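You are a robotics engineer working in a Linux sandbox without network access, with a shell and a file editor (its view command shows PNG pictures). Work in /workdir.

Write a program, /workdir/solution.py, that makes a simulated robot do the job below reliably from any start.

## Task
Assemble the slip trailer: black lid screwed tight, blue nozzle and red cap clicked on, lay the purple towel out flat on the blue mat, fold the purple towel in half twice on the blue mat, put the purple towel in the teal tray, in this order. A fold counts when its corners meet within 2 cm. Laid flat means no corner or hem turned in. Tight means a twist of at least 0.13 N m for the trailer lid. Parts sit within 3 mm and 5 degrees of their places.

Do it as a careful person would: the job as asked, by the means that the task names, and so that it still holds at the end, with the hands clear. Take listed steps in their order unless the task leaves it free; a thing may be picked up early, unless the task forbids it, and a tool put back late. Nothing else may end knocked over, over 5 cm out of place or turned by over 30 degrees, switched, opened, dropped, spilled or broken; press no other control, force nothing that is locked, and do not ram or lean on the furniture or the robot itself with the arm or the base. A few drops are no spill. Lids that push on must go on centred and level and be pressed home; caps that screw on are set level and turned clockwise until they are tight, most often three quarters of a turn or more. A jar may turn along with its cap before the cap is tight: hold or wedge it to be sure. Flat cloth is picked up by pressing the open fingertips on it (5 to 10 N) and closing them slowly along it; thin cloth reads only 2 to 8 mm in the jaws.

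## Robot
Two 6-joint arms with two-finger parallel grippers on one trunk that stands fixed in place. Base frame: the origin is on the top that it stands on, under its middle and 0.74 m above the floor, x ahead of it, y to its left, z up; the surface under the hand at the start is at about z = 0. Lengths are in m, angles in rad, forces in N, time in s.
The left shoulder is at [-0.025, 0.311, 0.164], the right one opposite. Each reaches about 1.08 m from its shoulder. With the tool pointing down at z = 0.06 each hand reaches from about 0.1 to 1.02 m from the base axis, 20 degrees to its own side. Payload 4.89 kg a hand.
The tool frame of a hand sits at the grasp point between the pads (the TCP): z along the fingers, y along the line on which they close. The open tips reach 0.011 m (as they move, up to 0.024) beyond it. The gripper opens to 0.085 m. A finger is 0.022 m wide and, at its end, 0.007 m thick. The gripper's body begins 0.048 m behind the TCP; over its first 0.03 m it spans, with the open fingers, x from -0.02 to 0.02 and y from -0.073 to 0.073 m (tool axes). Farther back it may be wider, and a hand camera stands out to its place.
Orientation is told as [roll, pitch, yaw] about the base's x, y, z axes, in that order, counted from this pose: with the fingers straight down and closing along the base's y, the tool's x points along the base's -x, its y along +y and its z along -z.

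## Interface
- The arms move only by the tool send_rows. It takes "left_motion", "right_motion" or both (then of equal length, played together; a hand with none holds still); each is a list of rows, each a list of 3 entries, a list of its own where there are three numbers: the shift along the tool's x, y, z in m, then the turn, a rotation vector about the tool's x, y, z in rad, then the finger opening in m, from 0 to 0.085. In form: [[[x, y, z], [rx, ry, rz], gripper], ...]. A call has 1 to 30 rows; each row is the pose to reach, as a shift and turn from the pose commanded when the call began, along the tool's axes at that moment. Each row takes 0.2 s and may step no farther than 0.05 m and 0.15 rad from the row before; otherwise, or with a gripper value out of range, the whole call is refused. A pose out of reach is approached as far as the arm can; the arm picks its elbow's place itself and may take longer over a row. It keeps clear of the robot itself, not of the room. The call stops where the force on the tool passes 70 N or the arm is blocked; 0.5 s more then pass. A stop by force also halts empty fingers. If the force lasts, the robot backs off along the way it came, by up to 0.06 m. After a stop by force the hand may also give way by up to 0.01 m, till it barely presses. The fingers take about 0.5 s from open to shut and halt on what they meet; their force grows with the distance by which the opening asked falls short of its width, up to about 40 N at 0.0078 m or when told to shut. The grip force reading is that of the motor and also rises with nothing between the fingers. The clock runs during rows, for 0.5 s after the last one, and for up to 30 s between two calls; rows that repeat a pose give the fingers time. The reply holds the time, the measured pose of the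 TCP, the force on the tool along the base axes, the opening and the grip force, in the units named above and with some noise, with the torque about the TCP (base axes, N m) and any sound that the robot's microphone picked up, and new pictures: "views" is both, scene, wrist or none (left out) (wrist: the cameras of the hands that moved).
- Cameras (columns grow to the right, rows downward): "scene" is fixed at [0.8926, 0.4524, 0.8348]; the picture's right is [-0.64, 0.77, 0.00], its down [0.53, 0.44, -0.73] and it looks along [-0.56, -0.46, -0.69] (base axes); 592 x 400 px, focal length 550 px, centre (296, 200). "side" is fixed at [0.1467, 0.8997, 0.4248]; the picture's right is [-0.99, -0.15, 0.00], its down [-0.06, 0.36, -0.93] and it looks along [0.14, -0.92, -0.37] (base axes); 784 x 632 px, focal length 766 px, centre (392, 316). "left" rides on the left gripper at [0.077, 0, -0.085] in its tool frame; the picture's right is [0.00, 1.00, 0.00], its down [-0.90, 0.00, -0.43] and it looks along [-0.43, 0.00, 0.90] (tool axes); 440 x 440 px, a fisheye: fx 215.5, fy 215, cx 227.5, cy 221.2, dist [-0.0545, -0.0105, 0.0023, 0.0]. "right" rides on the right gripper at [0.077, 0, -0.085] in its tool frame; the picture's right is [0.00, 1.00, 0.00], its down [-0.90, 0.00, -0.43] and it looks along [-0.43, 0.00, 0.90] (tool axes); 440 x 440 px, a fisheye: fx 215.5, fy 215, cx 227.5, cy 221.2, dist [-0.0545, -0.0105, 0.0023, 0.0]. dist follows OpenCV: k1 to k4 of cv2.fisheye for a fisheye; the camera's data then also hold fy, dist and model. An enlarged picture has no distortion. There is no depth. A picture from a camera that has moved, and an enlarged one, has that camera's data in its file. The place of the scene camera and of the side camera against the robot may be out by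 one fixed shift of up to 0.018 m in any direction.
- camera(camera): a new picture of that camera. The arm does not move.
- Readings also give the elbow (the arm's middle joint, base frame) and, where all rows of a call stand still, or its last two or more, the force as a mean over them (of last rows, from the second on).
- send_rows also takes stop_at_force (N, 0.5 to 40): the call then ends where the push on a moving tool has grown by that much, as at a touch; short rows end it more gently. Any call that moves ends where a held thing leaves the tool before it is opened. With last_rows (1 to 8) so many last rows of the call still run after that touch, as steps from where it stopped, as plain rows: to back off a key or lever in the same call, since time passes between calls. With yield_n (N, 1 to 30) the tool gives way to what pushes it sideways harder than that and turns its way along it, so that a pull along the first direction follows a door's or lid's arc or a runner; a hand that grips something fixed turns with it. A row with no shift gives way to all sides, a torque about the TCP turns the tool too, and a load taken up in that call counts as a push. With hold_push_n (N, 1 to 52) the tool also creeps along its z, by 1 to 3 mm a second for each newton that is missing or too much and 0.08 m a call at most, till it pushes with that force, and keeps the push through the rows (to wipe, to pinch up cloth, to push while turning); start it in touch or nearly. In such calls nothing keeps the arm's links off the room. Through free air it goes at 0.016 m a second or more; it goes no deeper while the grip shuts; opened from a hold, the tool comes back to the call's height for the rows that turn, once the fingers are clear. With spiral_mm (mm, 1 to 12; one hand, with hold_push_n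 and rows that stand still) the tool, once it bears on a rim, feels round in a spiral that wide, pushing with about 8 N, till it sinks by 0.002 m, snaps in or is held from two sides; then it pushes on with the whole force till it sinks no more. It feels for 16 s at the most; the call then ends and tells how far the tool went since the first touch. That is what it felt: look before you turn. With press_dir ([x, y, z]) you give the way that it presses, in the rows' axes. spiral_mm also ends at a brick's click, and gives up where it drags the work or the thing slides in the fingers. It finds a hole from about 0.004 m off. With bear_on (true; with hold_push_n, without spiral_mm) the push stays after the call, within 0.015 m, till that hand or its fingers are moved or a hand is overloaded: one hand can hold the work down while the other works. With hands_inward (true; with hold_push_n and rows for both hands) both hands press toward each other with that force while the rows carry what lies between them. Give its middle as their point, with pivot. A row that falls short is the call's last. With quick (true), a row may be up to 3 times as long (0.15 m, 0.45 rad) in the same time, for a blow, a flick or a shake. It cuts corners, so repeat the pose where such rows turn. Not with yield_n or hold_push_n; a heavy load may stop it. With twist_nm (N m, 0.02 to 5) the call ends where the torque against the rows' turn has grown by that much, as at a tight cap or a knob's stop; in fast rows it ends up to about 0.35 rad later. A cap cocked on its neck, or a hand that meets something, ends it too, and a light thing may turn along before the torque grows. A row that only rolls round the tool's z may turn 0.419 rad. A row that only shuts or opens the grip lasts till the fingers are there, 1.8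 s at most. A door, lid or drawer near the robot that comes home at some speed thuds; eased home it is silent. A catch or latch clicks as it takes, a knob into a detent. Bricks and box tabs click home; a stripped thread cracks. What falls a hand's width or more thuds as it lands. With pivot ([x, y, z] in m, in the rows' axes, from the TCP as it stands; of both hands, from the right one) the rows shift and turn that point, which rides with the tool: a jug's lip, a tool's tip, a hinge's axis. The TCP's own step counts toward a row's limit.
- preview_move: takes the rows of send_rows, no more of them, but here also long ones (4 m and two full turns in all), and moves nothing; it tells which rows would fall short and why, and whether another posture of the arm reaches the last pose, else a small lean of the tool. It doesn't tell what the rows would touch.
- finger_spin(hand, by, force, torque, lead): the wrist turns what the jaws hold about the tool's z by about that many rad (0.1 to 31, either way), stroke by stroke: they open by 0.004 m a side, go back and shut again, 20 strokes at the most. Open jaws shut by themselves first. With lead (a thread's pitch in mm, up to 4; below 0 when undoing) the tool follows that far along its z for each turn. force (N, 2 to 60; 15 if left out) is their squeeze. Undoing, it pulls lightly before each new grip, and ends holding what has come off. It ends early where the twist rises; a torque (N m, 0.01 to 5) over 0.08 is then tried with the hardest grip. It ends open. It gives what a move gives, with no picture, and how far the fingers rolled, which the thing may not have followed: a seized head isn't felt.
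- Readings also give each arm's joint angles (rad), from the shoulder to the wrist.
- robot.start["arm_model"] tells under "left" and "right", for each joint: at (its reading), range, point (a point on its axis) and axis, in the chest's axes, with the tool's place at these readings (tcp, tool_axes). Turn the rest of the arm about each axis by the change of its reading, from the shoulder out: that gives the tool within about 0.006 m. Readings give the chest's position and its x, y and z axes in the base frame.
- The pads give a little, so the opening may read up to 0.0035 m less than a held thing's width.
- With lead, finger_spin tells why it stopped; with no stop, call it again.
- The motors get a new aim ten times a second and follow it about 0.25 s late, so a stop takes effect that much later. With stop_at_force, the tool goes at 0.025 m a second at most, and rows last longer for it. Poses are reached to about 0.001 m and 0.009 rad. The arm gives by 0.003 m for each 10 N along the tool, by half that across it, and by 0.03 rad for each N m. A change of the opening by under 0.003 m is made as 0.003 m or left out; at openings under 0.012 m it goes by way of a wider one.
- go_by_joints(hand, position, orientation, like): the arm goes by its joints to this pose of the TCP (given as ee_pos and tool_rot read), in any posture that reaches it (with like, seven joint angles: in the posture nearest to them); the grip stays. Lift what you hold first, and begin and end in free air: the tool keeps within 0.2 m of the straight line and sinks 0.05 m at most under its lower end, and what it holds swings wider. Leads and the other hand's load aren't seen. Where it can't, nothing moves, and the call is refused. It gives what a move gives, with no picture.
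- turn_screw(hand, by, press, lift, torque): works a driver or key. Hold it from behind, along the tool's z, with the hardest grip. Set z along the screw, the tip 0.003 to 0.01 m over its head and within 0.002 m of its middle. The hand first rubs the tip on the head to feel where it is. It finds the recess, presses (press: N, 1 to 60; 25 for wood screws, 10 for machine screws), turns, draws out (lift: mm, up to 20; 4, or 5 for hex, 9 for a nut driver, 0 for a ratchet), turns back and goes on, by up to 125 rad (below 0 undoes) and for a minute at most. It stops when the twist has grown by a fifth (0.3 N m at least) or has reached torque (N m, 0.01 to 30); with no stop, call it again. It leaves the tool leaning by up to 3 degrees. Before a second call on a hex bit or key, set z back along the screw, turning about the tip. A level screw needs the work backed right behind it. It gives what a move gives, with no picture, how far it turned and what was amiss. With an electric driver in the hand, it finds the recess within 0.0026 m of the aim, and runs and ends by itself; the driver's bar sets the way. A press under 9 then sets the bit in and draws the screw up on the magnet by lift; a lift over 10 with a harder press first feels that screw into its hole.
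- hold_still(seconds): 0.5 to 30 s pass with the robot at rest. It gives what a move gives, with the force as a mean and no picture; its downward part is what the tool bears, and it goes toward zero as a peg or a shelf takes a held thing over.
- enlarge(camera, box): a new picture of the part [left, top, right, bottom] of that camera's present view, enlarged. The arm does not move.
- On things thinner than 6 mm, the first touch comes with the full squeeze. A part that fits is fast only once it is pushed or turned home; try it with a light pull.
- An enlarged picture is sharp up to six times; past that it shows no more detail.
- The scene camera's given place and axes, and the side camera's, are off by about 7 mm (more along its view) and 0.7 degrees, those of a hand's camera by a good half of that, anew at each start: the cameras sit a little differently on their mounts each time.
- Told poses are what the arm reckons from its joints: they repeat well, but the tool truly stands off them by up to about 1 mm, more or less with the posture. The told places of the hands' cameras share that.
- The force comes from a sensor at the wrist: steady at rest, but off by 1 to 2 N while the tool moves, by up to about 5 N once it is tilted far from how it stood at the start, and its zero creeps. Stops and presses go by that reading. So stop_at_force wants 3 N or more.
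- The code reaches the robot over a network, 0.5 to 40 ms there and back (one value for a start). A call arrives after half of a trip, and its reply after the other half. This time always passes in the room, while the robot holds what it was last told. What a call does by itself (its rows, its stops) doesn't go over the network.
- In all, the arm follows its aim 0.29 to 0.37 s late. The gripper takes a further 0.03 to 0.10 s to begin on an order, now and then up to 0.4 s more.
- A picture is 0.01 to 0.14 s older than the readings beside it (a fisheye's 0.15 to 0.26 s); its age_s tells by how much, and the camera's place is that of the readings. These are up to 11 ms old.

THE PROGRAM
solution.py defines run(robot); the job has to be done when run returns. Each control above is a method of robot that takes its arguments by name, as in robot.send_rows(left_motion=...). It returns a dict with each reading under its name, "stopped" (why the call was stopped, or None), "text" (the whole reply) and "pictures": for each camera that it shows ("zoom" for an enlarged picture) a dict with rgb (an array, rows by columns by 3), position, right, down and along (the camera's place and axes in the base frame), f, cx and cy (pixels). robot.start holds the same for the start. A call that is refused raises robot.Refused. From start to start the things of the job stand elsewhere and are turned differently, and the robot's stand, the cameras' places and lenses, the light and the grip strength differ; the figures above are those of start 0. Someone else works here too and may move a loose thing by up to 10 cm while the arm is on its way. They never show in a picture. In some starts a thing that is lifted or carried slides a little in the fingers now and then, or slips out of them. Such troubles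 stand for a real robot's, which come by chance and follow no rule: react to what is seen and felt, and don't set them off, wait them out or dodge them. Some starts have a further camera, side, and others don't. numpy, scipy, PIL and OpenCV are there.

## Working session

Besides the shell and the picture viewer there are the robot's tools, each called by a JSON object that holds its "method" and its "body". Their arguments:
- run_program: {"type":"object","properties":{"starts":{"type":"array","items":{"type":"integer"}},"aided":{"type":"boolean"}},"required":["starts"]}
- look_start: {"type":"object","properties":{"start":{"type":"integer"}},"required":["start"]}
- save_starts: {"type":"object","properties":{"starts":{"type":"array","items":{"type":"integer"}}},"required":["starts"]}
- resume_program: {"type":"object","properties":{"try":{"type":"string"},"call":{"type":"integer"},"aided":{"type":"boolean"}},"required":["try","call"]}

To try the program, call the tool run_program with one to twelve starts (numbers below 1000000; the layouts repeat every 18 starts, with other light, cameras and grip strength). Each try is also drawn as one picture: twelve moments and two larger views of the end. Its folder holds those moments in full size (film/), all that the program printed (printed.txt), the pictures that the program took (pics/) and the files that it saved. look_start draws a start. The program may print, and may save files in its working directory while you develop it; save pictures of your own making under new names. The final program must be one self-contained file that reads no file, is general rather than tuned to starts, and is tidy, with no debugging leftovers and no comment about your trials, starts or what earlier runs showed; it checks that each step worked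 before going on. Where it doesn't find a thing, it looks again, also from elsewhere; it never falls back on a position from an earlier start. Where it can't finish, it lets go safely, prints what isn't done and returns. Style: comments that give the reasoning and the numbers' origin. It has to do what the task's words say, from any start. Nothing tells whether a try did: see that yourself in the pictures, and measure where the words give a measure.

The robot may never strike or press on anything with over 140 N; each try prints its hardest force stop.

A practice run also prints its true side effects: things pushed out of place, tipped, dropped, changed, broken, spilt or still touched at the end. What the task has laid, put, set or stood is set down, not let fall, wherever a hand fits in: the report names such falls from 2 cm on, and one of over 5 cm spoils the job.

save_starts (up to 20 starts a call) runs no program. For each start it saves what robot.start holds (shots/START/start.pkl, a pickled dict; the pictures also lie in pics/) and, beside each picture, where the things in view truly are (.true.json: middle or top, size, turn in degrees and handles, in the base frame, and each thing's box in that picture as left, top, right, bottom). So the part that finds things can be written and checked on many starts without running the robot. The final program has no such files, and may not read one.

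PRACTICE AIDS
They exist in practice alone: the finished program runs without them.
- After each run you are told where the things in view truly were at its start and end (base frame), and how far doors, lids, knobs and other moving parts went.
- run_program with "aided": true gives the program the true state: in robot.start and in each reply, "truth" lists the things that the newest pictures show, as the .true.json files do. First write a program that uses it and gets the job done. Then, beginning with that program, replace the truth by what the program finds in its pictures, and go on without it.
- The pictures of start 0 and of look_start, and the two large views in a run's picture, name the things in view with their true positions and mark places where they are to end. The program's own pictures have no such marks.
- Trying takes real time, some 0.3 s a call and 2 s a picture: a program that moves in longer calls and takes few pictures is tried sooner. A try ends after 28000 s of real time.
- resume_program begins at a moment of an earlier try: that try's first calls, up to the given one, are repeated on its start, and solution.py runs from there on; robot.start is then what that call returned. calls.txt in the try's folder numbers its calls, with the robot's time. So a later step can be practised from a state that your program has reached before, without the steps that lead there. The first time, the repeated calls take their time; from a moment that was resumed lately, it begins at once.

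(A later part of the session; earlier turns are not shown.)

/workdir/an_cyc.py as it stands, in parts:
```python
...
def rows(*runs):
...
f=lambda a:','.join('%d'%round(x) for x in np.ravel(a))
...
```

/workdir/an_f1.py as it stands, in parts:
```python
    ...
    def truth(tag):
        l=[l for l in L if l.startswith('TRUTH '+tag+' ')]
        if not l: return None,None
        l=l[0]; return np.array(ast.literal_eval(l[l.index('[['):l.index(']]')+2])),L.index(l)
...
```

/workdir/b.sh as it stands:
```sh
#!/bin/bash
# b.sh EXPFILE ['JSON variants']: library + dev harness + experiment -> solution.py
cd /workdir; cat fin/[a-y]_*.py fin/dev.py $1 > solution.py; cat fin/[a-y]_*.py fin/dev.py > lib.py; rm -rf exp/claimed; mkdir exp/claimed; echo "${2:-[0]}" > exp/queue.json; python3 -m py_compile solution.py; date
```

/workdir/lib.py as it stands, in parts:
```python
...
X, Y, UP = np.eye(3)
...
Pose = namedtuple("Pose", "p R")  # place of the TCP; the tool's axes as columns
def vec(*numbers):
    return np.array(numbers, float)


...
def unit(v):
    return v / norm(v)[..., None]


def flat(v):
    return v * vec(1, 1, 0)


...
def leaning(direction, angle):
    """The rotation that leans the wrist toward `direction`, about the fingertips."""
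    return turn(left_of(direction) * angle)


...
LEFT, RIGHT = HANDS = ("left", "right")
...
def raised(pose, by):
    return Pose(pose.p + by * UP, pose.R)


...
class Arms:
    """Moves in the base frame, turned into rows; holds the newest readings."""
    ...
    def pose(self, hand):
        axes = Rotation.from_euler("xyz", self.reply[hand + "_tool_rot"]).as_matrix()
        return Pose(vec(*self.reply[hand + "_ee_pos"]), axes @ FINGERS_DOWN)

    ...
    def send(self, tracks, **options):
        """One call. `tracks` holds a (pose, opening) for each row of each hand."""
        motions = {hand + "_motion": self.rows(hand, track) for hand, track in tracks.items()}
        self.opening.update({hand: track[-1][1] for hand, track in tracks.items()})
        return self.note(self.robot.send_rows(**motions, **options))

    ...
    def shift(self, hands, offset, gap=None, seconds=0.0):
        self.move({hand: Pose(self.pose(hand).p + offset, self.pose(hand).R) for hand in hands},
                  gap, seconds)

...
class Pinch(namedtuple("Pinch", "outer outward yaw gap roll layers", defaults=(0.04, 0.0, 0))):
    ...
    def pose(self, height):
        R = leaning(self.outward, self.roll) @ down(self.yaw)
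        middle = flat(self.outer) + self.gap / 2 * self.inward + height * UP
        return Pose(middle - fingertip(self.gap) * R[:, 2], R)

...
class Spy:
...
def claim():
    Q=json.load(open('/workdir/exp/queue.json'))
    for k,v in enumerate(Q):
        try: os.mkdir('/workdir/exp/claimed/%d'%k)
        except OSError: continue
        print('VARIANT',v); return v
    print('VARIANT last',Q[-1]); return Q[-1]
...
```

{"method": "run_program", "body": {"starts": [50,51,52,53,54,55,56,57,58,59,60,61], "aided": true}}

```text
start 50: the program ran to its end; ended at 315 s after 179 calls; force stops 0; side effects: none; picture: runs/063_start50/film.png
truly, at the start (base frame, m): slip trailer bottle middle [0.384, -0.231, 0.042], turned -91.0 degrees; trailer lid middle [0.245, -0.283, 0.013], turned -71.0 degrees; trailer nozzle middle [0.182, -0.213, 0.007], turned -64.0 degrees; nozzle cap middle [0.114, -0.266, 0.008], turned 71.0 degrees; purple towel middle [0.25, 0.122, 0.021], its own corners [[0.169, 0.104, 0.003], [0.273, 0.198, 0.004], [0.382, 0.105, 0.003], [0.189, 0.024, 0.003]], 29% lying open; blue mat top [0.37, 0.075, 0.0], turned -90.0 degrees; teal tray top [0.409, -0.452, 0.004], turned -94.0 degrees; teal tray middle [0.409, -0.452, 0.02], turned -4.0 degrees; round sponge middle [0.82, -0.51, 0.134]; clay pat middle [0.81, -0.25, 0.134], turned -79.0 degrees; clay pat middle [0.81, -0.4, 0.134], turned -81.0 degrees; clay pat middle [0.81, -0.325, 0.134], turned -79.0 degrees
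truly, at the end (base frame, m): slip trailer bottle middle [0.384, -0.231, 0.042], turned -91.0 degrees; trailer lid middle [0.245, -0.283, 0.013], turned -71.0 degrees; trailer nozzle middle [0.182, -0.213, 0.007], turned -64.0 degrees; nozzle cap middle [0.114, -0.266, 0.008], turned 71.0 degrees; purple towel middle [0.377, -0.449, 0.016], its own corners [[0.473, -0.506, 0.024], [0.473, -0.524, 0.018], [0.469, -0.512, 0.012], [0.468, -0.504, 0.007]], 28% lying open; blue mat top [0.37, 0.075, 0.0], turned -90.0 degrees; teal tray top [0.409, -0.452, 0.004], turned -94.0 degrees; round sponge middle [0.82, -0.51, 0.134]; teal tray middle [0.409, -0.452, 0.02], turned -4.0 degrees; clay pat middle [0.81, -0.4, 0.134], turned -81.0 degrees; folded orange t-shirt middle [0.301, 0.5, 0.031], turned -89.0 degrees; clay pat middle [0.81, -0.325, 0.134], turned -79.0 degrees; folded orange t-shirt middle [0.3, 0.492, 0.01], turned -91.0 degrees; tile press die tray middle [0.92, -0.712, 0.141], slid to 0.0 (shut 0.0, open 0.115); orange t-shirt middle [0.605, 0.525, 0.036], its own corners (two of the hem, then the upper outer ends) [[0.535, 0.523, 0.006], [0.597, 0.524, 0.006], [0.635, 0.429, 0.005], [0.548, 0.605, 0.009]], the middle of its top edge [0.69, 0.527, 0.007], 19% lying open; clay pat middle [0.81, -0.25, 0.134], turned -79.0 degrees
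truly, parts that move: clay scale tare button slides from 0 (shut) to 2 (open) mm: -0 at the start, -0 to -0 on the way, -0 at the end; tile press die tray slides from 0 (shut) to 115 (open) mm: 0 at the start, 0 to 0 on the way, 0 at the end
VARIANT last {'n': 1, 'vary': {'aim': [234, 237], 'ctwist': [0, -0.07], 'cgap': [0, 16], 'fy': [0, 3]}}

start 51: the program ran to its end; ended at 321 s after 179 calls; force stops 0; side effects: none; picture: runs/063_start51/film.png
truly, at the start (base frame, m): slip trailer bottle middle [0.119, -0.085, 0.042], turned -110.0 degrees; trailer lid middle [0.21, -0.16, 0.013], turned -161.0 degrees; trailer nozzle middle [0.499, -0.137, 0.007], turned -173.0 degrees; nozzle cap middle [0.309, -0.167, 0.008], turned 119.0 degrees; purple towel middle [0.25, 0.222, 0.021], its own corners [[0.169, 0.204, 0.003], [0.273, 0.298, 0.004], [0.382, 0.205, 0.003], [0.189, 0.125, 0.003]], 29% lying open; blue mat top [0.37, 0.175, 0.0], turned -90.0 degrees; teal tray top [0.315, -0.351, 0.004], turned -80.0 degrees; clay pat middle [0.81, -0.15, 0.134], turned -79.0 degrees; teal tray middle [0.315, -0.351, 0.02], turned 10.0 degrees; clay pat middle [0.81, -0.225, 0.134], turned -79.0 degrees; clay pat middle [0.81, -0.3, 0.134], turned -81.0 degrees
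truly, at the end (base frame, m): slip trailer bottle middle [0.119, -0.085, 0.042], turned -110.0 degrees; trailer lid middle [0.21, -0.16, 0.013], turned -161.0 degrees; trailer nozzle middle [0.499, -0.137, 0.007], turned -173.0 degrees; nozzle cap middle [0.309, -0.167, 0.008], turned 119.0 degrees; purple towel middle [0.289, -0.36, 0.016], its own corners [[0.396, -0.392, 0.024], [0.395, -0.409, 0.019], [0.395, -0.408, 0.013], [0.393, -0.398, 0.007]], 28% lying open; blue mat top [0.37, 0.175, 0.0], turned -90.0 degrees; teal tray top [0.315, -0.351, 0.004], turned -80.0 degrees; teal tray middle [0.315, -0.351, 0.02], turned 10.0 degrees; round sponge middle [0.82, -0.41, 0.134]; folded orange t-shirt middle [0.301, 0.6, 0.031], turned -89.0 degrees; clay pat middle [0.81, -0.3, 0.134], turned -81.0 degrees; folded orange t-shirt middle [0.3, 0.592, 0.01], turned -91.0 degrees; clay pat middle [0.81, -0.225, 0.134], turned -79.0 degrees; orange t-shirt middle [0.605, 0.625, 0.036], its own corners (two of the hem, then the upper outer ends) [[0.535, 0.623, 0.006], [0.596, 0.624, 0.006], [0.635, 0.529, 0.005], [0.548, 0.706, 0.009]], the middle of its top edge [0.69, 0.627, 0.007], 19% lying open; shirt basket middle [0.6, 0.62, 0.03], turned -90.0 degrees; clay pat middle [0.81, -0.15, 0.134], turned -79.0 degrees
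truly, parts that move: clay scale tare button slides from 0 (shut) to 2 (open) mm: -0 at the start, -0 to -0 on the way, -0 at the end
VARIANT last {'n': 1, 'vary': {'aim': [234, 237], 'ctwist': [0, -0.07], 'cgap': [0, 16], 'fy': [0, 3]}}

start 52: the program ran to its end; ended at 316 s after 178 calls; force stops 0; side effects: none; picture: runs/063_start52/film.png
truly, at the start (base frame, m): slip trailer bottle middle [0.53, -0.169, 0.042], turned 169.0 degrees; trailer lid middle [0.407, -0.199, 0.013], turned 144.0 degrees; trailer nozzle middle [0.257, -0.175, 0.007], turned -163.0 degrees; nozzle cap middle [0.475, -0.21, 0.008], turned -83.0 degrees; purple towel middle [0.3, 0.172, 0.021], its own corners [[0.219, 0.154, 0.003], [0.323, 0.248, 0.004], [0.432, 0.155, 0.003], [0.239, 0.074, 0.003]], 29% lying open; blue mat top [0.42, 0.125, 0.0], turned -90.0 degrees; teal tray top [0.33, -0.395, 0.004], turned -94.0 degrees; round sponge middle [0.87, -0.46, 0.134]; teal tray middle [0.33, -0.395, 0.02], turned -4.0 degrees; word stamp middle [0.84, -0.86, 0.149], turned -175.0 degrees
truly, at the end (base frame, m): slip trailer bottle middle [0.53, -0.169, 0.042], turned 169.0 degrees; trailer lid middle [0.407, -0.199, 0.013], turned 144.0 degrees; trailer nozzle middle [0.257, -0.175, 0.007], turned -163.0 degrees; nozzle cap middle [0.475, -0.21, 0.008], turned -83.0 degrees; purple towel middle [0.303, -0.395, 0.016], its own corners [[0.397, -0.452, 0.029], [0.392, -0.47, 0.014], [0.396, -0.46, 0.011], [0.399, -0.451, 0.007]], 29% lying open; blue mat top [0.42, 0.125, 0.0], turned -90.0 degrees; teal tray top [0.33, -0.395, 0.004], turned -94.0 degrees; teal tray middle [0.33, -0.395, 0.02], turned -4.0 degrees; folded orange t-shirt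 middle [0.351, 0.55, 0.031], turned -89.0 degrees; folded orange t-shirt middle [0.35, 0.542, 0.01], turned -91.0 degrees; round sponge middle [0.87, -0.46, 0.134]; clay pat middle [0.86, -0.35, 0.134], turned -81.0 degrees; orange t-shirt middle [0.655, 0.575, 0.036], its own corners (two of the hem, then the upper outer ends) [[0.585, 0.573, 0.006], [0.647, 0.574, 0.006], [0.685, 0.479, 0.005], [0.598, 0.655, 0.009]], the middle of its top edge [0.74, 0.577, 0.007], 19% lying open; shirt basket middle [0.65, 0.57, 0.03], turned -90.0 degrees; clay pat middle [0.86, -0.275, 0.134], turned -79.0 degrees
truly, parts that move: clay scale tare button slides from 0 (shut) to 2 (open) mm: -0 at the start, -0 to -0 on the way, -0 at the end
VARIANT last {'n': 1, 'vary': {'aim': [234, 237], 'ctwist': [0, -0.07], 'cgap': [0, 16], 'fy': [0, 3]}}

start 53: the program ran to its end; ended at 316 s after 178 calls; force stops 0; side effects: none; picture: runs/063_start53/film.png
truly, at the start (base frame, m): slip trailer bottle middle [0.583, -0.319, 0.042], turned 60.0 degrees; trailer lid middle [0.441, -0.272, 0.013], turned 137.0 degrees; trailer nozzle middle [0.352, -0.26, 0.007], turned 149.0 degrees; nozzle cap middle [0.321, -0.328, 0.008], turned -3.0 degrees; purple towel middle [0.3, 0.072, 0.021], its own corners [[0.219, 0.054, 0.003], [0.323, 0.148, 0.004], [0.432, 0.055, 0.003], [0.239, -0.025, 0.003]], 29% lying open; blue mat top [0.42, 0.025, 0.0], turned -90.0 degrees; teal tray top [0.369, -0.48, 0.004], turned -86.0 degrees; teal tray middle [0.369, -0.48, 0.02], turned 4.0 degrees
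truly, at the end (base frame, m): slip trailer bottle middle [0.583, -0.319, 0.042], turned 60.0 degrees; trailer lid middle [0.441, -0.272, 0.013], turned 137.0 degrees; trailer nozzle middle [0.352, -0.26, 0.007], turned 149.0 degrees; nozzle cap middle [0.321, -0.328, 0.008], turned -3.0 degrees; purple towel middle [0.345, -0.482, 0.016], its own corners [[0.445, -0.528, 0.027], [0.444, -0.545, 0.022], [0.445, -0.539, 0.013], [0.444, -0.531, 0.007]], 28% lying open; blue mat top [0.42, 0.025, 0.0], turned -90.0 degrees; teal tray top [0.369, -0.48, 0.004], turned -86.0 degrees; teal tray middle [0.369, -0.48, 0.02], turned 4.0 degrees; round sponge middle [0.87, -0.56, 0.134]; clay pat middle [0.86, -0.45, 0.134], turned -81.0 degrees; folded orange t-shirt middle [0.351, 0.45, 0.031], turned -89.0 degrees; folded orange t-shirt middle [0.35, 0.442, 0.01], turned -91.0 degrees; clay pat middle [0.86, -0.375, 0.134], turned -79.0 degrees; clay pat middle [0.86, -0.3, 0.134], turned -79.0 degrees; orange t-shirt middle [0.655, 0.475, 0.036], its own corners (two of the hem, then the upper outer ends) [[0.585, 0.473, 0.006], [0.646, 0.474, 0.006], [0.685, 0.379, 0.005], [0.598, 0.556, 0.009]], the middle of its top edge [0.74, 0.477, 0.007], 19% lying open; shirt basket middle [0.65, 0.47, 0.03], turned -90.0 degrees
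truly, parts that move: clay scale tare button slides from 0 (shut) to 2 (open) mm: -0 at the start, -0 to -0 on the way, -0 at the end
VARIANT last {'n': 1, 'vary': {'aim': [234, 237], 'ctwist': [0, -0.07], 'cgap': [0, 16], 'fy': [0, 3]}}

start 54: the program ran to its end; ended at 320 s after 179 calls; force stops 0; side effects: none; picture: runs/063_start54/film.png
truly, at the start (base frame, m): slip trailer bottle middle [0.543, -0.162, 0.042], turned 14.0 degrees; trailer lid middle [0.409, -0.198, 0.013], turned -108.0 degrees; trailer nozzle middle [0.233, -0.135, 0.007], turned -75.0 degrees; nozzle cap middle [0.278, -0.233, 0.008], turned 59.0 degrees; purple towel middle [0.3, 0.172, 0.021], its own corners [[0.219, 0.154, 0.003], [0.323, 0.248, 0.004], [0.432, 0.155, 0.003], [0.239, 0.075, 0.003]], 29% lying open; blue mat top [0.42, 0.125, 0.0], turned -90.0 degrees; teal tray top [0.489, -0.382, 0.004], turned -85.0 degrees; teal tray middle [0.489, -0.382, 0.02], turned 5.0 degrees; clay pat middle [0.86, -0.35, 0.134], turned -81.0 degrees
truly, at the end (base frame, m): slip trailer bottle middle [0.543, -0.162, 0.042], turned 14.0 degrees; trailer lid middle [0.409, -0.198, 0.013], turned -108.0 degrees; trailer nozzle middle [0.233, -0.135, 0.007], turned -75.0 degrees; nozzle cap middle [0.278, -0.233, 0.008], turned 59.0 degrees; purple towel middle [0.462, -0.385, 0.016], its own corners [[0.566, -0.428, 0.027], [0.564, -0.443, 0.017], [0.564, -0.436, 0.012], [0.564, -0.429, 0.007]], 28% lying open; blue mat top [0.42, 0.125, 0.0], turned -90.0 degrees; teal tray top [0.489, -0.382, 0.004], turned -85.0 degrees; round sponge middle [0.87, -0.46, 0.134]; clay pat middle [0.86, -0.35, 0.134], turned -81.0 degrees; teal tray middle [0.489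, -0.382, 0.02], turned 5.0 degrees; clay pat middle [0.86, -0.275, 0.134], turned -79.0 degrees; folded orange t-shirt middle [0.351, 0.55, 0.031], turned -89.0 degrees; clay pat middle [0.86, -0.2, 0.134], turned -79.0 degrees; folded orange t-shirt middle [0.35, 0.542, 0.01], turned -91.0 degrees; tile press die tray middle [0.97, -0.662, 0.141], slid to 0.0 (shut 0.0, open 0.115); clay scale middle [1.05, -0.31, 0.129], turned 180.0 degrees
truly, parts that move: clay scale tare button slides from 0 (shut) to 2 (open) mm: -0 at the start, -0 to -0 on the way, -0 at the end; tile press die tray slides from 0 (shut) to 115 (open) mm: 0 at the start, 0 to 0 on the way, 0 at the end
VARIANT last {'n': 1, 'vary': {'aim': [234, 237], 'ctwist': [0, -0.07], 'cgap': [0, 16], 'fy': [0, 3]}}

start 55: the program ran to its end; ended at 323 s after 178 calls; force stops 0; side effects: none; picture: runs/063_start55/film.png
truly, at the start (base frame, m): slip trailer bottle middle [0.511, -0.189, 0.042], turned -31.0 degrees; trailer lid middle [0.213, -0.176, 0.013], turned -91.0 degrees; trailer nozzle middle [0.337, -0.223, 0.007], turned -31.0 degrees; nozzle cap middle [0.248, -0.225, 0.008], turned 94.0 degrees; purple towel middle [0.25, 0.172, 0.021], its own corners [[0.169, 0.154, 0.003], [0.273, 0.248, 0.004], [0.382, 0.155, 0.003], [0.189, 0.074, 0.003]], 29% lying open; blue mat top [0.37, 0.125, 0.0], turned -90.0 degrees; teal tray top [0.42, -0.414, 0.004], turned -75.0 degrees; teal tray middle [0.42, -0.414, 0.02], turned 15.0 degrees; round sponge middle [0.82, -0.46, 0.134]
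truly, at the end (base frame, m): slip trailer bottle middle [0.511, -0.189, 0.042], turned -31.0 degrees; trailer lid middle [0.213, -0.176, 0.013], turned -91.0 degrees; trailer nozzle middle [0.337, -0.223, 0.007], turned -31.0 degrees; nozzle cap middle [0.248, -0.225, 0.008], turned 94.0 degrees; purple towel middle [0.474, -0.4, 0.016], its own corners [[0.578, -0.414, 0.032], [0.592, -0.445, 0.007], [0.586, -0.411, 0.011], [0.577, -0.403, 0.007]], 29% lying open; blue mat top [0.37, 0.125, 0.0], turned -90.0 degrees; teal tray top [0.446, -0.408, 0.004], turned -75.0 degrees; round sponge middle [0.82, -0.46, 0.134]; clay pat middle [0.81, -0.35, 0.134], turned -81.0 degrees; clay pat middle [0.81, -0.275, 0.134], turned -79.0 degrees; tile press die tray middle [0.92, -0.662, 0.141], slid to 0.0 (shut 0.0, open 0.115); clay pat middle [0.81, -0.2, 0.134], turned -79.0 degrees; teal tray middle [0.446, -0.408, 0.02], turned 15.0 degrees; folded orange t-shirt middle [0.301, 0.55, 0.031], turned -89.0 degrees; clay scale middle [1.0, -0.31, 0.129], turned 180.0 degrees; clay scale tare button middle [0.945, -0.224, 0.139], slid to -0.0 (shut 0.0, open 0.002)
truly, parts that move: clay scale tare button slides from 0 (shut) to 2 (open) mm: -0 at the start, -0 to -0 on the way, -0 at the end; tile press die tray slides from 0 (shut) to 115 (open) mm: 0 at the start, 0 to 0 on the way, 0 at the end
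VARIANT last {'n': 1, 'vary': {'aim': [234, 237], 'ctwist': [0, -0.07], 'cgap': [0, 16], 'fy': [0, 3]}}

start 56: the program ran to its end; ended at 314 s after 179 calls; force stops 0; side effects: none; picture: runs/063_start56/film.png
truly, at the start (base frame, m): slip trailer bottle middle [0.579, -0.176, 0.042], turned -90.0 degrees; trailer lid middle [0.358, -0.207, 0.013], turned -66.0 degrees; trailer nozzle middle [0.222, -0.265, 0.007], turned 170.0 degrees; nozzle cap middle [0.487, -0.168, 0.008], turned 136.0 degrees; purple towel middle [0.3, 0.172, 0.021], its own corners [[0.219, 0.154, 0.003], [0.323, 0.248, 0.004], [0.432, 0.155, 0.003], [0.239, 0.074, 0.003]], 29% lying open; blue mat top [0.42, 0.125, 0.0], turned -90.0 degrees; teal tray top [0.451, -0.405, 0.004], turned -76.0 degrees; teal tray middle [0.451, -0.405, 0.02], turned 14.0 degrees; clay pat middle [0.86, -0.2, 0.134], turned -79.0 degrees
truly, at the end (base frame, m): slip trailer bottle middle [0.579, -0.176, 0.042], turned -90.0 degrees; trailer lid middle [0.358, -0.207, 0.013], turned -66.0 degrees; trailer nozzle middle [0.222, -0.265, 0.007], turned 170.0 degrees; nozzle cap middle [0.487, -0.168, 0.008], turned 136.0 degrees; purple towel middle [0.421, -0.418, 0.016], its own corners [[0.527, -0.437, 0.027], [0.532, -0.454, 0.019], [0.535, -0.447, 0.012], [0.527, -0.443, 0.007]], 28% lying open; blue mat top [0.42, 0.125, 0.0], turned -90.0 degrees; teal tray top [0.451, -0.405, 0.004], turned -76.0 degrees; round sponge middle [0.87, -0.46, 0.134]; clay pat middle [0.86, -0.35, 0.134], turned -81.0 degrees; teal tray middle [0.451, -0.405, 0.02], turned 14.0 degrees; clay pat middle [0.86, -0.275, 0.134], turned -79.0 degrees; folded orange t-shirt middle [0.351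, 0.55, 0.031], turned -89.0 degrees; folded orange t-shirt middle [0.35, 0.542, 0.01], turned -91.0 degrees; clay pat middle [0.86, -0.2, 0.134], turned -79.0 degrees; tile press die tray middle [0.97, -0.662, 0.141], slid to 0.0 (shut 0.0, open 0.115); orange t-shirt middle [0.655, 0.575, 0.036], its own corners (two of the hem, then the upper outer ends) [[0.585, 0.573, 0.006], [0.647, 0.574, 0.006], [0.685, 0.479, 0.005], [0.598, 0.655, 0.009]], the middle of its top edge [0.74, 0.577, 0.007], 19% lying open
truly, parts that move: clay scale tare button slides from 0 (shut) to 2 (open) mm: -0 at the start, -0 to -0 on the way, -0 at the end; tile press die tray slides from 0 (shut) to 115 (open) mm: 0 at the start, 0 to 0 on the way, 0 at the end
VARIANT last {'n': 1, 'vary': {'aim': [234, 237], 'ctwist': [0, -0.07], 'cgap': [0, 16], 'fy': [0, 3]}}

start 57: the program ran to its end; ended at 324 s after 180 calls; force stops 0; side effects: none; picture: runs/063_start57/film.png
truly, at the start (base frame, m): slip trailer bottle middle [0.501, -0.186, 0.042], turned -41.0 degrees; trailer lid middle [0.402, -0.205, 0.013], turned 78.0 degrees; trailer nozzle middle [0.348, -0.168, 0.007], turned 51.0 degrees; nozzle cap middle [0.301, -0.201, 0.008], turned -13.0 degrees; purple towel middle [0.3, 0.172, 0.021], its own corners [[0.219, 0.154, 0.003], [0.323, 0.248, 0.004], [0.432, 0.155, 0.003], [0.239, 0.075, 0.003]], 29% lying open; blue mat top [0.42, 0.125, 0.0], turned -90.0 degrees; teal tray top [0.417, -0.397, 0.004], turned -77.0 degrees; teal tray middle [0.417, -0.397, 0.02], turned 13.0 degrees
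truly, at the end (base frame, m): slip trailer bottle middle [0.501, -0.186, 0.042], turned -41.0 degrees; trailer lid middle [0.402, -0.205, 0.013], turned 78.0 degrees; trailer nozzle middle [0.348, -0.168, 0.007], turned 51.0 degrees; nozzle cap middle [0.301, -0.201, 0.008], turned -13.0 degrees; purple towel middle [0.395, -0.403, 0.016], its own corners [[0.505, -0.433, 0.027], [0.506, -0.449, 0.017], [0.502, -0.437, 0.012], [0.5, -0.431, 0.007]], 28% lying open; blue mat top [0.42, 0.125, 0.0], turned -90.0 degrees; teal tray top [0.417, -0.397, 0.004], turned -77.0 degrees; round sponge middle [0.87, -0.46, 0.134]; clay pat middle [0.86, -0.35, 0.134], turned -81.0 degrees; teal tray middle [0.417, -0.397, 0.02], turned 13.0 degrees; clay pat middle [0.86, -0.275, 0.134], turned -79.0 degrees; folded orange t-shirt middle [0.351, 0.55, 0.031], turned -89.0 degrees; folded orange t-shirt middle [0.35, 0.542, 0.01], turned -91.0 degrees; tile press die tray middle [0.97, -0.662, 0.141], slid to 0.0 (shut 0.0, open 0.115); orange t-shirt middle [0.655, 0.575, 0.036], its own corners (two of the hem, then the upper outer ends) [[0.585, 0.573, 0.006], [0.646, 0.574, 0.006], [0.685, 0.479, 0.005], [0.598, 0.656, 0.009]], the middle of its top edge [0.74, 0.577, 0.007], 19% lying open; shirt basket middle [0.65, 0.57, 0.03], turned -90.0 degrees
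truly, parts that move: clay scale tare button slides from 0 (shut) to 2 (open) mm: -0 at the start, -0 to -0 on the way, -0 at the end; tile press die tray slides from 0 (shut) to 115 (open) mm: 0 at the start, 0 to 0 on the way, 0 at the end
VARIANT last {'n': 1, 'vary': {'aim': [234, 237], 'ctwist': [0, -0.07], 'cgap': [0, 16], 'fy': [0, 3]}}

start 58: the program ran to its end; ended at 332 s after 178 calls; force stops 0; side effects: none; picture: runs/063_start58/film.png
truly, at the start (base frame, m): slip trailer bottle middle [0.427, -0.225, 0.042], turned -122.0 degrees; trailer lid middle [0.155, -0.22, 0.013], turned -88.0 degrees; trailer nozzle middle [0.309, -0.231, 0.007], turned -28.0 degrees; nozzle cap middle [0.501, -0.227, 0.008], turned 64.0 degrees; purple towel middle [0.25, 0.122, 0.021], its own corners [[0.169, 0.104, 0.003], [0.273, 0.198, 0.004], [0.382, 0.105, 0.003], [0.189, 0.024, 0.003]], 29% lying open; blue mat top [0.37, 0.075, 0.0], turned -90.0 degrees; teal tray top [0.361, -0.448, 0.004], turned -101.0 degrees; round sponge middle [0.82, -0.51, 0.134]; teal tray middle [0.361, -0.448, 0.02], turned -11.0 degrees; clay pat middle [0.81, -0.4, 0.134], turned -81.0 degrees; clay pat middle [0.81, -0.325, 0.134], turned -79.0 degrees
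truly, at the end (base frame, m): slip trailer bottle middle [0.427, -0.225, 0.042], turned -122.0 degrees; trailer lid middle [0.155, -0.22, 0.013], turned -88.0 degrees; trailer nozzle middle [0.309, -0.231, 0.007], turned -28.0 degrees; nozzle cap middle [0.501, -0.227, 0.008], turned 64.0 degrees; purple towel middle [0.331, -0.443, 0.016], its own corners [[0.418, -0.512, 0.027], [0.413, -0.528, 0.022], [0.416, -0.521, 0.013], [0.416, -0.516, 0.007]], 28% lying open; blue mat top [0.37, 0.075, 0.0], turned -90.0 degrees; teal tray top [0.361, -0.448, 0.004], turned -101.0 degrees; teal tray middle [0.361, -0.448, 0.02], turned -11.0 degrees; round sponge middle [0.82, -0.51, 0.134]; folded orange t-shirt middle [0.301, 0.5, 0.031], turned -89.0 degrees; clay pat middle [0.81, -0.4, 0.134], turned -81.0 degrees; folded orange t-shirt middle [0.3, 0.492, 0.01], turned -91.0 degrees; clay pat middle [0.81, -0.325, 0.134], turned -79.0 degrees; orange t-shirt middle [0.605, 0.525, 0.036], its own corners (two of the hem, then the upper outer ends) [[0.535, 0.523, 0.006], [0.597, 0.524, 0.006], [0.635, 0.429, 0.005], [0.548, 0.605, 0.009]], the middle of its top edge [0.69, 0.527, 0.007], 19% lying open; shirt basket middle [0.6, 0.52, 0.03], turned -90.0 degrees; tile press die tray middle [0.92, -0.712, 0.141], slid to 0.0 (shut 0.0, open 0.115)
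truly, parts that move: clay scale tare button slides from 0 (shut) to 2 (open) mm: -0 at the start, -0 to -0 on the way, -0 at the end; tile press die tray slides from 0 (shut) to 115 (open) mm: 0 at the start, 0 to 0 on the way, 0 at the end
VARIANT {'n': 1, 'vary': {'aim': [234, 237], 'ctwist': [0, -0.07], 'cgap': [0, 16], 'fy': [0, 3]}}

start 59: the program ran to its end; ended at 329 s after 178 calls; force stops 0; side effects: none; picture: runs/063_start59/film.png
truly, at the start (base frame, m): slip trailer bottle middle [0.235, -0.223, 0.042], turned 10.0 degrees; trailer lid middle [0.553, -0.229, 0.013], turned -9.0 degrees; trailer nozzle middle [0.389, -0.249, 0.007], turned -22.0 degrees; nozzle cap middle [0.485, -0.272, 0.008], turned 161.0 degrees; purple towel middle [0.25, 0.122, 0.021], its own corners [[0.169, 0.104, 0.003], [0.273, 0.198, 0.004], [0.382, 0.105, 0.003], [0.189, 0.024, 0.003]], 29% lying open; blue mat top [0.37, 0.075, 0.0], turned -90.0 degrees; teal tray top [0.339, -0.437, 0.004], turned -84.0 degrees; clay pat middle [0.81, -0.25, 0.134], turned -79.0 degrees; teal tray middle [0.339, -0.437, 0.02], turned 6.0 degrees; round sponge middle [0.82, -0.51, 0.134]; clay pat middle [0.81, -0.325, 0.134], turned -79.0 degrees
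truly, at the end (base frame, m): slip trailer bottle middle [0.235, -0.223, 0.042], turned 10.0 degrees; trailer lid middle [0.553, -0.229, 0.013], turned -9.0 degrees; trailer nozzle middle [0.389, -0.249, 0.007], turned -22.0 degrees; nozzle cap middle [0.485, -0.272, 0.008], turned 161.0 degrees; purple towel middle [0.315, -0.443, 0.016], its own corners [[0.421, -0.482, 0.027], [0.42, -0.498, 0.019], [0.42, -0.49, 0.011], [0.419, -0.477, 0.007]], 28% lying open; blue mat top [0.37, 0.075, 0.0], turned -90.0 degrees; teal tray top [0.339, -0.437, 0.004], turned -84.0 degrees; teal tray middle [0.339, -0.437, 0.02], turned 6.0 degrees; round sponge middle [0.82, -0.51, 0.134]; clay pat middle [0.81, -0.4, 0.134], turned -81.0 degrees; folded orange t-shirt middle [0.301, 0.5, 0.031], turned -89.0 degrees; clay pat middle [0.81, -0.325, 0.134], turned -79.0 degrees; folded orange t-shirt middle [0.3, 0.492, 0.01], turned -91.0 degrees; orange t-shirt middle [0.605, 0.525, 0.036], its own corners (two of the hem, then the upper outer ends) [[0.535, 0.523, 0.006], [0.597, 0.524, 0.006], [0.635, 0.429, 0.005], [0.548, 0.605, 0.009]], the middle of its top edge [0.69, 0.527, 0.007], 19% lying open; clay pat middle [0.81, -0.25, 0.134], turned -79.0 degrees; shirt basket middle [0.6, 0.52, 0.03], turned -90.0 degrees
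truly, parts that move: clay scale tare button slides from 0 (shut) to 2 (open) mm: -0 at the start, -0 to -0 on the way, -0 at the end
VARIANT last {'n': 1, 'vary': {'aim': [234, 237], 'ctwist': [0, -0.07], 'cgap': [0, 16], 'fy': [0, 3]}}

start 60: the program ran to its end; ended at 319 s after 179 calls; force stops 0; side effects: none; picture: runs/063_start60/film.png
truly, at the start (base frame, m): slip trailer bottle middle [0.625, -0.282, 0.042], turned 106.0 degrees; trailer lid middle [0.452, -0.262, 0.013], turned 144.0 degrees; trailer nozzle middle [0.363, -0.27, 0.007], turned 154.0 degrees; nozzle cap middle [0.515, -0.31, 0.008], turned 6.0 degrees; purple towel middle [0.3, 0.072, 0.021], its own corners [[0.219, 0.054, 0.003], [0.323, 0.148, 0.004], [0.432, 0.055, 0.003], [0.239, -0.025, 0.003]], 29% lying open; blue mat top [0.42, 0.025, 0.0], turned -90.0 degrees; teal tray top [0.343, -0.499, 0.004], turned -71.0 degrees; teal tray middle [0.343, -0.499, 0.02], turned 19.0 degrees
truly, at the end (base frame, m): slip trailer bottle middle [0.625, -0.282, 0.042], turned 106.0 degrees; trailer lid middle [0.452, -0.262, 0.013], turned 144.0 degrees; trailer nozzle middle [0.363, -0.27, 0.007], turned 154.0 degrees; nozzle cap middle [0.515, -0.31, 0.008], turned 6.0 degrees; purple towel middle [0.318, -0.511, 0.015], its own corners [[0.429, -0.522, 0.026], [0.433, -0.54, 0.021], [0.433, -0.534, 0.012], [0.428, -0.528, 0.007]], 28% lying open; blue mat top [0.42, 0.025, 0.0], turned -90.0 degrees; teal tray top [0.343, -0.499, 0.004], turned -71.0 degrees; teal tray middle [0.343, -0.499, 0.02], turned 19.0 degrees; round sponge middle [0.87, -0.56, 0.134]; clay pat middle [0.86, -0.45, 0.134], turned -81.0 degrees; folded orange t-shirt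 middle [0.351, 0.45, 0.031], turned -89.0 degrees; folded orange t-shirt middle [0.35, 0.442, 0.01], turned -91.0 degrees; clay pat middle [0.86, -0.375, 0.134], turned -79.0 degrees; clay pat middle [0.86, -0.3, 0.134], turned -79.0 degrees; orange t-shirt middle [0.655, 0.475, 0.036], its own corners (two of the hem, then the upper outer ends) [[0.585, 0.473, 0.006], [0.646, 0.474, 0.006], [0.685, 0.379, 0.005], [0.598, 0.556, 0.009]], the middle of its top edge [0.74, 0.477, 0.007], 19% lying open; shirt basket middle [0.65, 0.47, 0.03], turned -90.0 degrees
truly, parts that move: clay scale tare button slides from 0 (shut) to 2 (open) mm: -0 at the start, -0 to -0 on the way, -0 at the end
VARIANT last {'n': 1, 'vary': {'aim': [234, 237], 'ctwist': [0, -0.07], 'cgap': [0, 16], 'fy': [0, 3]}}

start 61: the program ran to its end; ended at 329 s after 178 calls; force stops 0; side effects: none; picture: runs/063_start61/film.png
truly, at the start (base frame, m): slip trailer bottle middle [0.562, -0.212, 0.042], turned -61.0 degrees; trailer lid middle [0.438, -0.245, 0.013], turned -55.0 degrees; trailer nozzle middle [0.335, -0.245, 0.007], turned -90.0 degrees; nozzle cap middle [0.179, -0.233, 0.008], turned -171.0 degrees; purple towel middle [0.3, 0.122, 0.021], its own corners [[0.219, 0.104, 0.003], [0.323, 0.198, 0.004], [0.432, 0.105, 0.003], [0.239, 0.024, 0.003]], 29% lying open; blue mat top [0.42, 0.075, 0.0], turned -90.0 degrees; teal tray top [0.364, -0.431, 0.004], turned -101.0 degrees; teal tray middle [0.364, -0.431, 0.02], turned -11.0 degrees
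truly, at the end (base frame, m): slip trailer bottle middle [0.562, -0.212, 0.042], turned -61.0 degrees; trailer lid middle [0.438, -0.245, 0.013], turned -55.0 degrees; trailer nozzle middle [0.335, -0.245, 0.007], turned -90.0 degrees; nozzle cap middle [0.179, -0.233, 0.008], turned -171.0 degrees; purple towel middle [0.343, -0.429, 0.016], its own corners [[0.436, -0.496, 0.026], [0.427, -0.515, 0.02], [0.428, -0.504, 0.013], [0.428, -0.496, 0.007]], 28% lying open; blue mat top [0.42, 0.075, 0.0], turned -90.0 degrees; teal tray top [0.364, -0.431, 0.004], turned -101.0 degrees; teal tray middle [0.364, -0.431, 0.02], turned -11.0 degrees; folded orange t-shirt middle [0.351, 0.5, 0.031], turned -89.0 degrees; round sponge middle [0.87, -0.51, 0.134]; folded orange t-shirt middle [0.35, 0.492, 0.01], turned -91.0 degrees; clay pat middle [0.86, -0.4, 0.134], turned -81.0 degrees; clay pat middle [0.86, -0.325, 0.134], turned -79.0 degrees; orange t-shirt middle [0.655, 0.525, 0.036], its own corners (two of the hem, then the upper outer ends) [[0.585, 0.523, 0.006], [0.647, 0.524, 0.006], [0.685, 0.429, 0.005], [0.598, 0.605, 0.009]], the middle of its top edge [0.74, 0.527, 0.007], 19% lying open; shirt basket middle [0.65, 0.52, 0.03], turned -90.0 degrees
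truly, parts that move: clay scale tare button slides from 0 (shut) to 2 (open) mm: -0 at the start, -0 to -0 on the way, -0 at the end
VARIANT last {'n': 1, 'vary': {'aim': [234, 237], 'ctwist': [0, -0.07], 'cgap': [0, 16], 'fy': [0, 3]}}
```

```bash
cd /workdir; cat > an_hook.py <<'E'
from an_cyc import *
for R in rows(*sys.argv[1:]):
    if 'f2' not in R: continue
    D,C,B,A=R['idx']; s='%d.%d %s '%(R['start'],R['cycle'],','.join(str(v) for v in R['V'].values()))
    G0=1e3*np.array(R['f1']['C'])
    for tag in ('gripped','flipped','f2'):
        if tag in R: s+='dA%d '%round(1e3*R[tag]['C'][A][0]-G0[A,0])
    s+='D-D0 %d AD0 %d '%(round(1e3*R['f2']['C'][D][0]-G0[D,0]),round(G0[A,0]-G0[D,0]))
    for tag in ('f2','scooped','laid','tray'):
        if tag not in R: continue
        yaw=R['yaw'] if tag in('laid','tray') else 0
        G=1e3*np.array(R[tag]['C']); x=(G[:,:2]-G[A,:2])@[np.cos(yaw),np.sin(yaw)]
        s+='|%s '%f([x[B],x[C]-x[D],x[D]])
    print(s)
E
python3 an_cyc.py 063; python3 an_hook.py 063
```

```text
50.0 237,-0.07,0,3 t1 i0123 o0.98 k16 b3,0 h-5,0 |g43,43 s12 ov-2,4 |12,24,9/5,5,2=25 |8,20,2/1,6,5=21 L139 
51.0 234,-0.07,16,3 t1 i0123 o0.99 k16 b2,1 h-2,2 |g38,38 s12 ov-1,4 |11,10,-4/4,9,8=16 |10,11,-5/0,0,4=17 L171 
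52.0 237,0,16,0 t1 i0123 o0.97 k17 b1,0 h-1,3 |g44,40 s11 ov-3,-2 |11,21,6/-2,-7,-4=22 |9,19,1/-2,-6,-2=20 L168 
53.0 237,0,0,3 t1 i0123 o0.99 k18 b3,1 h-3,2 |g43,43 s12 ov-3,0 |12,16,2/1,0,1=16 |8,14,-3/0,-1,1=17 L129 
54.0 237,0,16,3 t1 i0123 o0.98 k21 b3,1 h3,-1 |g45,45 s14 ov-6,-2 |13,19,5/-2,-6,-1=20 |7,14,-1/-1,-1,2=15 L168 
55.0 237,-0.07,16,3 t1 i0123 o0.98 k17 b1,-1 h-2,3 |g44,44 s8 ov9,11 |8,41,9/11,5,1=41 |10,44,11/7,4,-2=45 L177 
56.0 234,0,16,0 t1 i0123 o0.97 k16 b1,0 h-2,4 |g43,43 s10 ov2,5 |11,14,-1/6,3,0=15 |6,12,-6/7,2,1=18 L172 
57.0 234,-0.07,0,0 t1 i0123 o0.97 k15 b1,1 h0,0 |g45,45 s10 ov-7,-6 |11,24,9/-5,-9,-3=26 |6,19,3/1,2,4=19 L125 
58.0 234,0,0,3 t1 i0123 o0.98 k13 b1,1 h-1,1 |g44,44 s12 ov-7,-6 |11,19,5/-4,-7,-6=20 |5,12,-4/1,-1,1=17 L128 
59.0 237,-0.07,16,3 t1 i0123 o0.98 k15 b2,1 h-3,3 |g44,44 s12 ov-6,-4 |10,19,4/-4,-9,-6=21 |13,21,5/0,-1,1=21 L167 
60.0 234,0,16,0 t1 i0123 o0.97 k12 b2,1 h-2,3 |g44,44 s11 ov-1,2 |11,16,-1/3,-1,2=17 |7,13,-5/3,1,3=18 L168 
61.0 234,-0.07,0,3 t1 i0123 o0.97 k15 b1,0 h-1,2 |g45,45 s9 ov-6,-1 |8,19,3/-1,-5,-1=20 |8,19,-2/2,3,8=21 L135 
50.0 237,-0.07,0,3 dA-4 dA-4 dA-4 D-D0 281 AD0 276 |12,15,9 |8,12,8 |9,13,6 |8,18,2 
51.0 234,-0.07,16,3 dA-5 dA-5 dA-5 D-D0 268 AD0 277 |11,14,-4 |8,7,0 |12,8,2 |10,17,-5 
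52.0 237,0,16,0 dA-7 dA-7 dA-7 D-D0 276 AD0 277 |11,15,6 |9,10,16 |4,17,5 |9,18,1 
53.0 237,0,0,3 dA-6 dA-6 dA-6 D-D0 273 AD0 277 |12,14,2 |10,17,7 |6,19,0 |8,17,-3 
54.0 237,0,16,3 dA-7 dA-7 dA-7 D-D0 274 AD0 276 |13,14,5 |10,13,10 |5,16,1 |7,15,-1 
55.0 237,-0.07,16,3 dA-5 dA-4 dA-4 D-D0 282 AD0 277 |8,32,9 |8,21,10 |8,34,0 |10,34,11 
56.0 234,0,16,0 dA-4 dA-4 dA-4 D-D0 270 AD0 275 |11,15,-1 |7,12,-2 |6,14,-5 |6,18,-6 
57.0 234,-0.07,0,0 dA-6 dA-6 dA-6 D-D0 277 AD0 274 |11,15,9 |7,18,12 |10,16,16 |6,16,3 
58.0 234,0,0,3 dA-7 dA-7 dA-7 D-D0 274 AD0 276 |11,14,5 |9,17,12 |4,21,2 |5,17,-4 
59.0 237,-0.07,16,3 dA-6 dA-6 dA-6 D-D0 276 AD0 278 |10,15,4 |8,20,10 |9,17,10 |13,16,5 
60.0 234,0,16,0 dA-5 dA-5 dA-5 D-D0 270 AD0 276 |11,17,-1 |6,16,6 |7,16,0 |7,18,-5 
61.0 234,-0.07,0,3 dA-6 dA-6 dA-6 D-D0 275 AD0 278 |8,16,3 |8,18,10 |9,20,7 |8,20,-2 
```

```bash
cd /workdir && python3 - <<'E'
from an_cyc import *
for R in rows('063'):
    D,C,B,A=R['idx']; G0=1e3*np.array(R['f1']['C']); G1=1e3*np.array(R['gripped']['C']); G2=1e3*np.array(R['flipped']['C']); G3=1e3*np.array(R['f2']['C'])
    p1=1e3*np.array(R['gripped']['p']); p2=1e3*np.array(R['flipped']['p'])
    m=re.search(r'REACH \[([^\]]*)\] \[([^\]]*)\]',R['log']); c,fa=[1e3*np.array(m.group(k).split(),float) for k in (1,2)]
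    print(R['start'],R['V']['aim'],'vis D %.1f,%.1f B %.1f'%(c[0]-G0[D,0],c[1]-max(G0[D,1],G0[C,1]),fa[0]-G0[B,0]),'tcp-D0 %.0f'%(p1[0,0]-G0[D,0]),'g',f(1e4*np.array(R['gripped']['g'])),'inGrip D',f(G1[D]-p1[0]),'C',f(G1[C]-p1[0]),'| end tcp-D0 %.0f'%(p2[0,0]-G0[D,0]),'D',f(G2[D]-p2[0]),'C',f(G2[C]-p2[0]),'| fin D-tcp %.0f C-tcp %.0f'%(G3[D,0]-p2[0,0],G3[C,0]-p2[0,0]),'DA %.0f'%(G3[D,0]-G3[A,0]),'z',f(G3[[C,D],2]))
E
```

```text
50 237 vis D 1.5,0.9 B 3.3 tcp-D0 48 g 84,91 inGrip D -1,21,-22 C -1,19,11 | end tcp-D0 258 D -21,21,-12 C 9,20,6 | fin D-tcp 23 C-tcp 38 DA 9 z 16,29
51 234 vis D -2.9,0.2 B 0.9 tcp-D0 44 g 73,84 inGrip D -1,23,-22 C 0,22,9 | end tcp-D0 252 D -23,22,-13 C 6,23,4 | fin D-tcp 16 C-tcp 30 DA -4 z 16,26
52 237 vis D 0.8,0.8 B 3.9 tcp-D0 47 g 76,80 inGrip D -1,23,-21 C 0,18,11 | end tcp-D0 257 D -19,24,-11 C 9,16,7 | fin D-tcp 19 C-tcp 34 DA 6 z 12,27
53 237 vis D -0.2,2.8 B 1.9 tcp-D0 46 g 90,90 inGrip D -1,22,-22 C -3,18,8 | end tcp-D0 256 D -18,22,-11 C 9,17,7 | fin D-tcp 17 C-tcp 31 DA 2 z 19,25
54 237 vis D 0.3,2.9 B 2.8 tcp-D0 46 g 76,87 inGrip D 0,22,-22 C 0,14,9 | end tcp-D0 257 D -21,21,-12 C 7,14,5 | fin D-tcp 17 C-tcp 31 DA 5 z 10,28
55 237 vis D -1.8,3.1 B 1.2 tcp-D0 44 g 83,139 inGrip D 0,12,-23 C -2,23,9 | end tcp-D0 255 D -18,12,-12 C 3,23,3 | fin D-tcp 27 C-tcp 59 DA 9 z 3,29
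56 234 vis D -0.3,1.3 B 2.4 tcp-D0 45 g 89,92 inGrip D -1,21,-22 C 0,22,9 | end tcp-D0 253 D -18,21,-10 C 9,22,6 | fin D-tcp 17 C-tcp 32 DA -1 z 18,27
57 234 vis D 0.0,0.5 B 7.4 tcp-D0 46 g 75,85 inGrip D -2,23,-22 C -2,14,12 | end tcp-D0 254 D -19,24,-9 C 10,15,8 | fin D-tcp 23 C-tcp 38 DA 9 z 12,28
58 234 vis D 1.0,-0.2 B 5.4 tcp-D0 46 g 80,92 inGrip D -1,24,-22 C -2,17,9 | end tcp-D0 255 D -20,24,-11 C 8,16,7 | fin D-tcp 19 C-tcp 33 DA 5 z 19,25
59 237 vis D 0.7,-0.3 B 3.8 tcp-D0 46 g 71,85 inGrip D 0,23,-22 C -2,16,10 | end tcp-D0 258 D -21,23,-12 C 8,16,7 | fin D-tcp 18 C-tcp 33 DA 4 z 18,26
60 234 vis D -0.8,1.5 B 0.4 tcp-D0 45 g 80,84 inGrip D 0,23,-22 C -1,19,10 | end tcp-D0 253 D -18,24,-11 C 9,20,6 | fin D-tcp 17 C-tcp 34 DA -1 z 18,26
61 234 vis D 1.0,-0.1 B 4.3 tcp-D0 46 g 84,123 inGrip D -1,24,-22 C -2,18,10 | end tcp-D0 255 D -20,24,-11 C 8,17,7 | fin D-tcp 20 C-tcp 36 DA 3 z 18,27
```

```bash
cd /workdir; cat > exp/f7.py <<'E'
V={}
def run(robot):
    r=Spy(robot); a=Arms(r); v=claim(); p=a.pose(LEFT).p; ahead=unit(flat(-a.pose(LEFT).R[:,2])); ahead=X
    def hk(tag):
        r.camera(camera='scene'); C=1e3*np.array(r.truth['purple towel']['own_corners']); print(tag,'D',(C[0]-1e3*flat(p)).round(),'C',(C[1]-1e3*flat(p)).round(),'BA %d CD %d DA %d'%(C[2,0]-C[3,0],C[1,0]-C[0,0],C[0,0]-C[3,0]))
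    g=v['g']*1e-3; upper=leaning(ahead,0.9)@-ahead
    if v.get('keep'): a.send({h:[(Pose(a.pose(h).p+upper*(x-0.008)/2,a.pose(h).R),x) for x in (0.02,g,g)] for h in HANDS})
    else: a.send({h:[(raised(a.pose(h),0.006),g)]*2 for h in HANDS})
    hk('open')
    w=vec(v['w'][0],0,v['w'][1])*1e-3
    a.shift(HANDS,w*0.3,seconds=0.8); hk('third')
    a.shift(HANDS,w*0.7,seconds=1.2); a.shift(HANDS,0.1*UP); hk('end')
E
python3 -c "
from an_cyc import *
for R in rows('063'): print(R['start'],R['flipped']['n'],end='; ')"; sed -n '/^1[23][0-9] /p' runs/063_start50/log.txt | head -3 | cut -c1-100; grep -n -B3 -A3 -E "^ *13[0-3]" runs/063_start50/calls.txt | cut -c1-120 | head -12
./b.sh exp/f7.py '[{"g":30,"w":[70,30]},{"g":38,"w":[70,30],"keep":1},{"g":50,"w":[70,30],"keep":1},{"g":30,"w":[70,30]},{"g":38,"w":[70,30],"keep":1},{"g":50,"w":[70,30],"keep":1}]'
```

```text
50 127; 51 127; 52 126; 53 126; 54 127; 55 126; 56 127; 57 128; 58 126; 59 126; 60 127; 61 126; 120 r t 216.8 [0.2218, -0.0748, 0.1293] [-0.12, 0.0, 1.592] F [0.4, -0.2, 0.5] T [0.02, 0.05, 0.01] 
121 l t 218.6 [0.2143, 0.0696, 0.0488] [0.119, -0.002, -1.55] F [0.6, -0.8, 0.5] T [0.11, 0.08, 0.02
121 r t 218.6 [0.2222, -0.0742, 0.0491] [-0.122, -0.002, 1.592] F [0.1, -0.7, 0.5] T [0.09, 0.03, 0.
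127-127 232.9 s camera
128-128 234.0 s send_rows
129-129 236.6 s send_rows
130:130 238.1 s send_rows
131:131 238.9 s send_rows
132:132 243.5 s send_rows
133:133 244.4 s send_rows
134-134 249.0 s send_rows
135-135 249.8 s send_rows
136-136 250.9 s hold_still
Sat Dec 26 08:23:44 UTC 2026
```

{"method": "resume_program", "body": {"try": "063_start50", "call": 127, "aided": true}}

```text
start 50: the program ran to its end; ended at 239 s after 7 calls; force stops 0; side effects: none; picture: runs/064_start50/film.png
truly, at the start (base frame, m): slip trailer bottle middle [0.384, -0.231, 0.042], turned -91.0 degrees; trailer lid middle [0.245, -0.283, 0.013], turned -71.0 degrees; trailer nozzle middle [0.182, -0.213, 0.007], turned -64.0 degrees; nozzle cap middle [0.114, -0.266, 0.008], turned 71.0 degrees; purple towel middle [0.25, 0.122, 0.021], its own corners [[0.169, 0.104, 0.003], [0.273, 0.198, 0.004], [0.382, 0.105, 0.003], [0.189, 0.024, 0.003]], 29% lying open; blue mat top [0.37, 0.075, 0.0], turned -90.0 degrees; teal tray top [0.409, -0.452, 0.004], turned -94.0 degrees; teal tray middle [0.409, -0.452, 0.02], turned -4.0 degrees; round sponge middle [0.82, -0.51, 0.134]; clay pat middle [0.81, -0.25, 0.134], turned -79.0 degrees; clay pat middle [0.81, -0.4, 0.134], turned -81.0 degrees; clay pat middle [0.81, -0.325, 0.134], turned -79.0 degrees
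truly, at the end (base frame, m): slip trailer bottle middle [0.384, -0.231, 0.042], turned -91.0 degrees; trailer lid middle [0.245, -0.283, 0.013], turned -71.0 degrees; trailer nozzle middle [0.182, -0.213, 0.007], turned -64.0 degrees; nozzle cap middle [0.114, -0.266, 0.008], turned 71.0 degrees; purple towel middle [0.412, 0.005, 0.013], its own corners [[0.472, 0.097, 0.027], [0.487, 0.101, 0.016], [0.475, 0.1, 0.009], [0.463, 0.095, 0.003]], 28% lying open; blue mat top [0.37, 0.075, 0.0], turned -90.0 degrees; teal tray top [0.409, -0.452, 0.004], turned -94.0 degrees; clay pat middle [0.81, -0.25, 0.134], turned -79.0 degrees; clay pat middle [0.81, -0.325, 0.134], turned -79.0 degrees; teal tray middle [0.409, -0.452, 0.02], turned -4.0 degrees; clay pat middle [0.81, -0.4, 0.134], turned -81.0 degrees
truly, parts that move: clay scale tare button slides from 0 (shut) to 2 (open) mm: -0 at the start, -0 to -0 on the way, -0 at the end
VARIANT {'g': 30, 'w': [70, 30]}
open D [-13.  19.  59.] C [14. 21. 58.] BA 12 CD 27 DA -27
third D [ 5. 15. 56.] C [23. 18. 57.] BA 12 CD 18 DA -9
end D [23. 21. 27.] C [38. 25. 16.] BA 12 CD 15 DA 9
```

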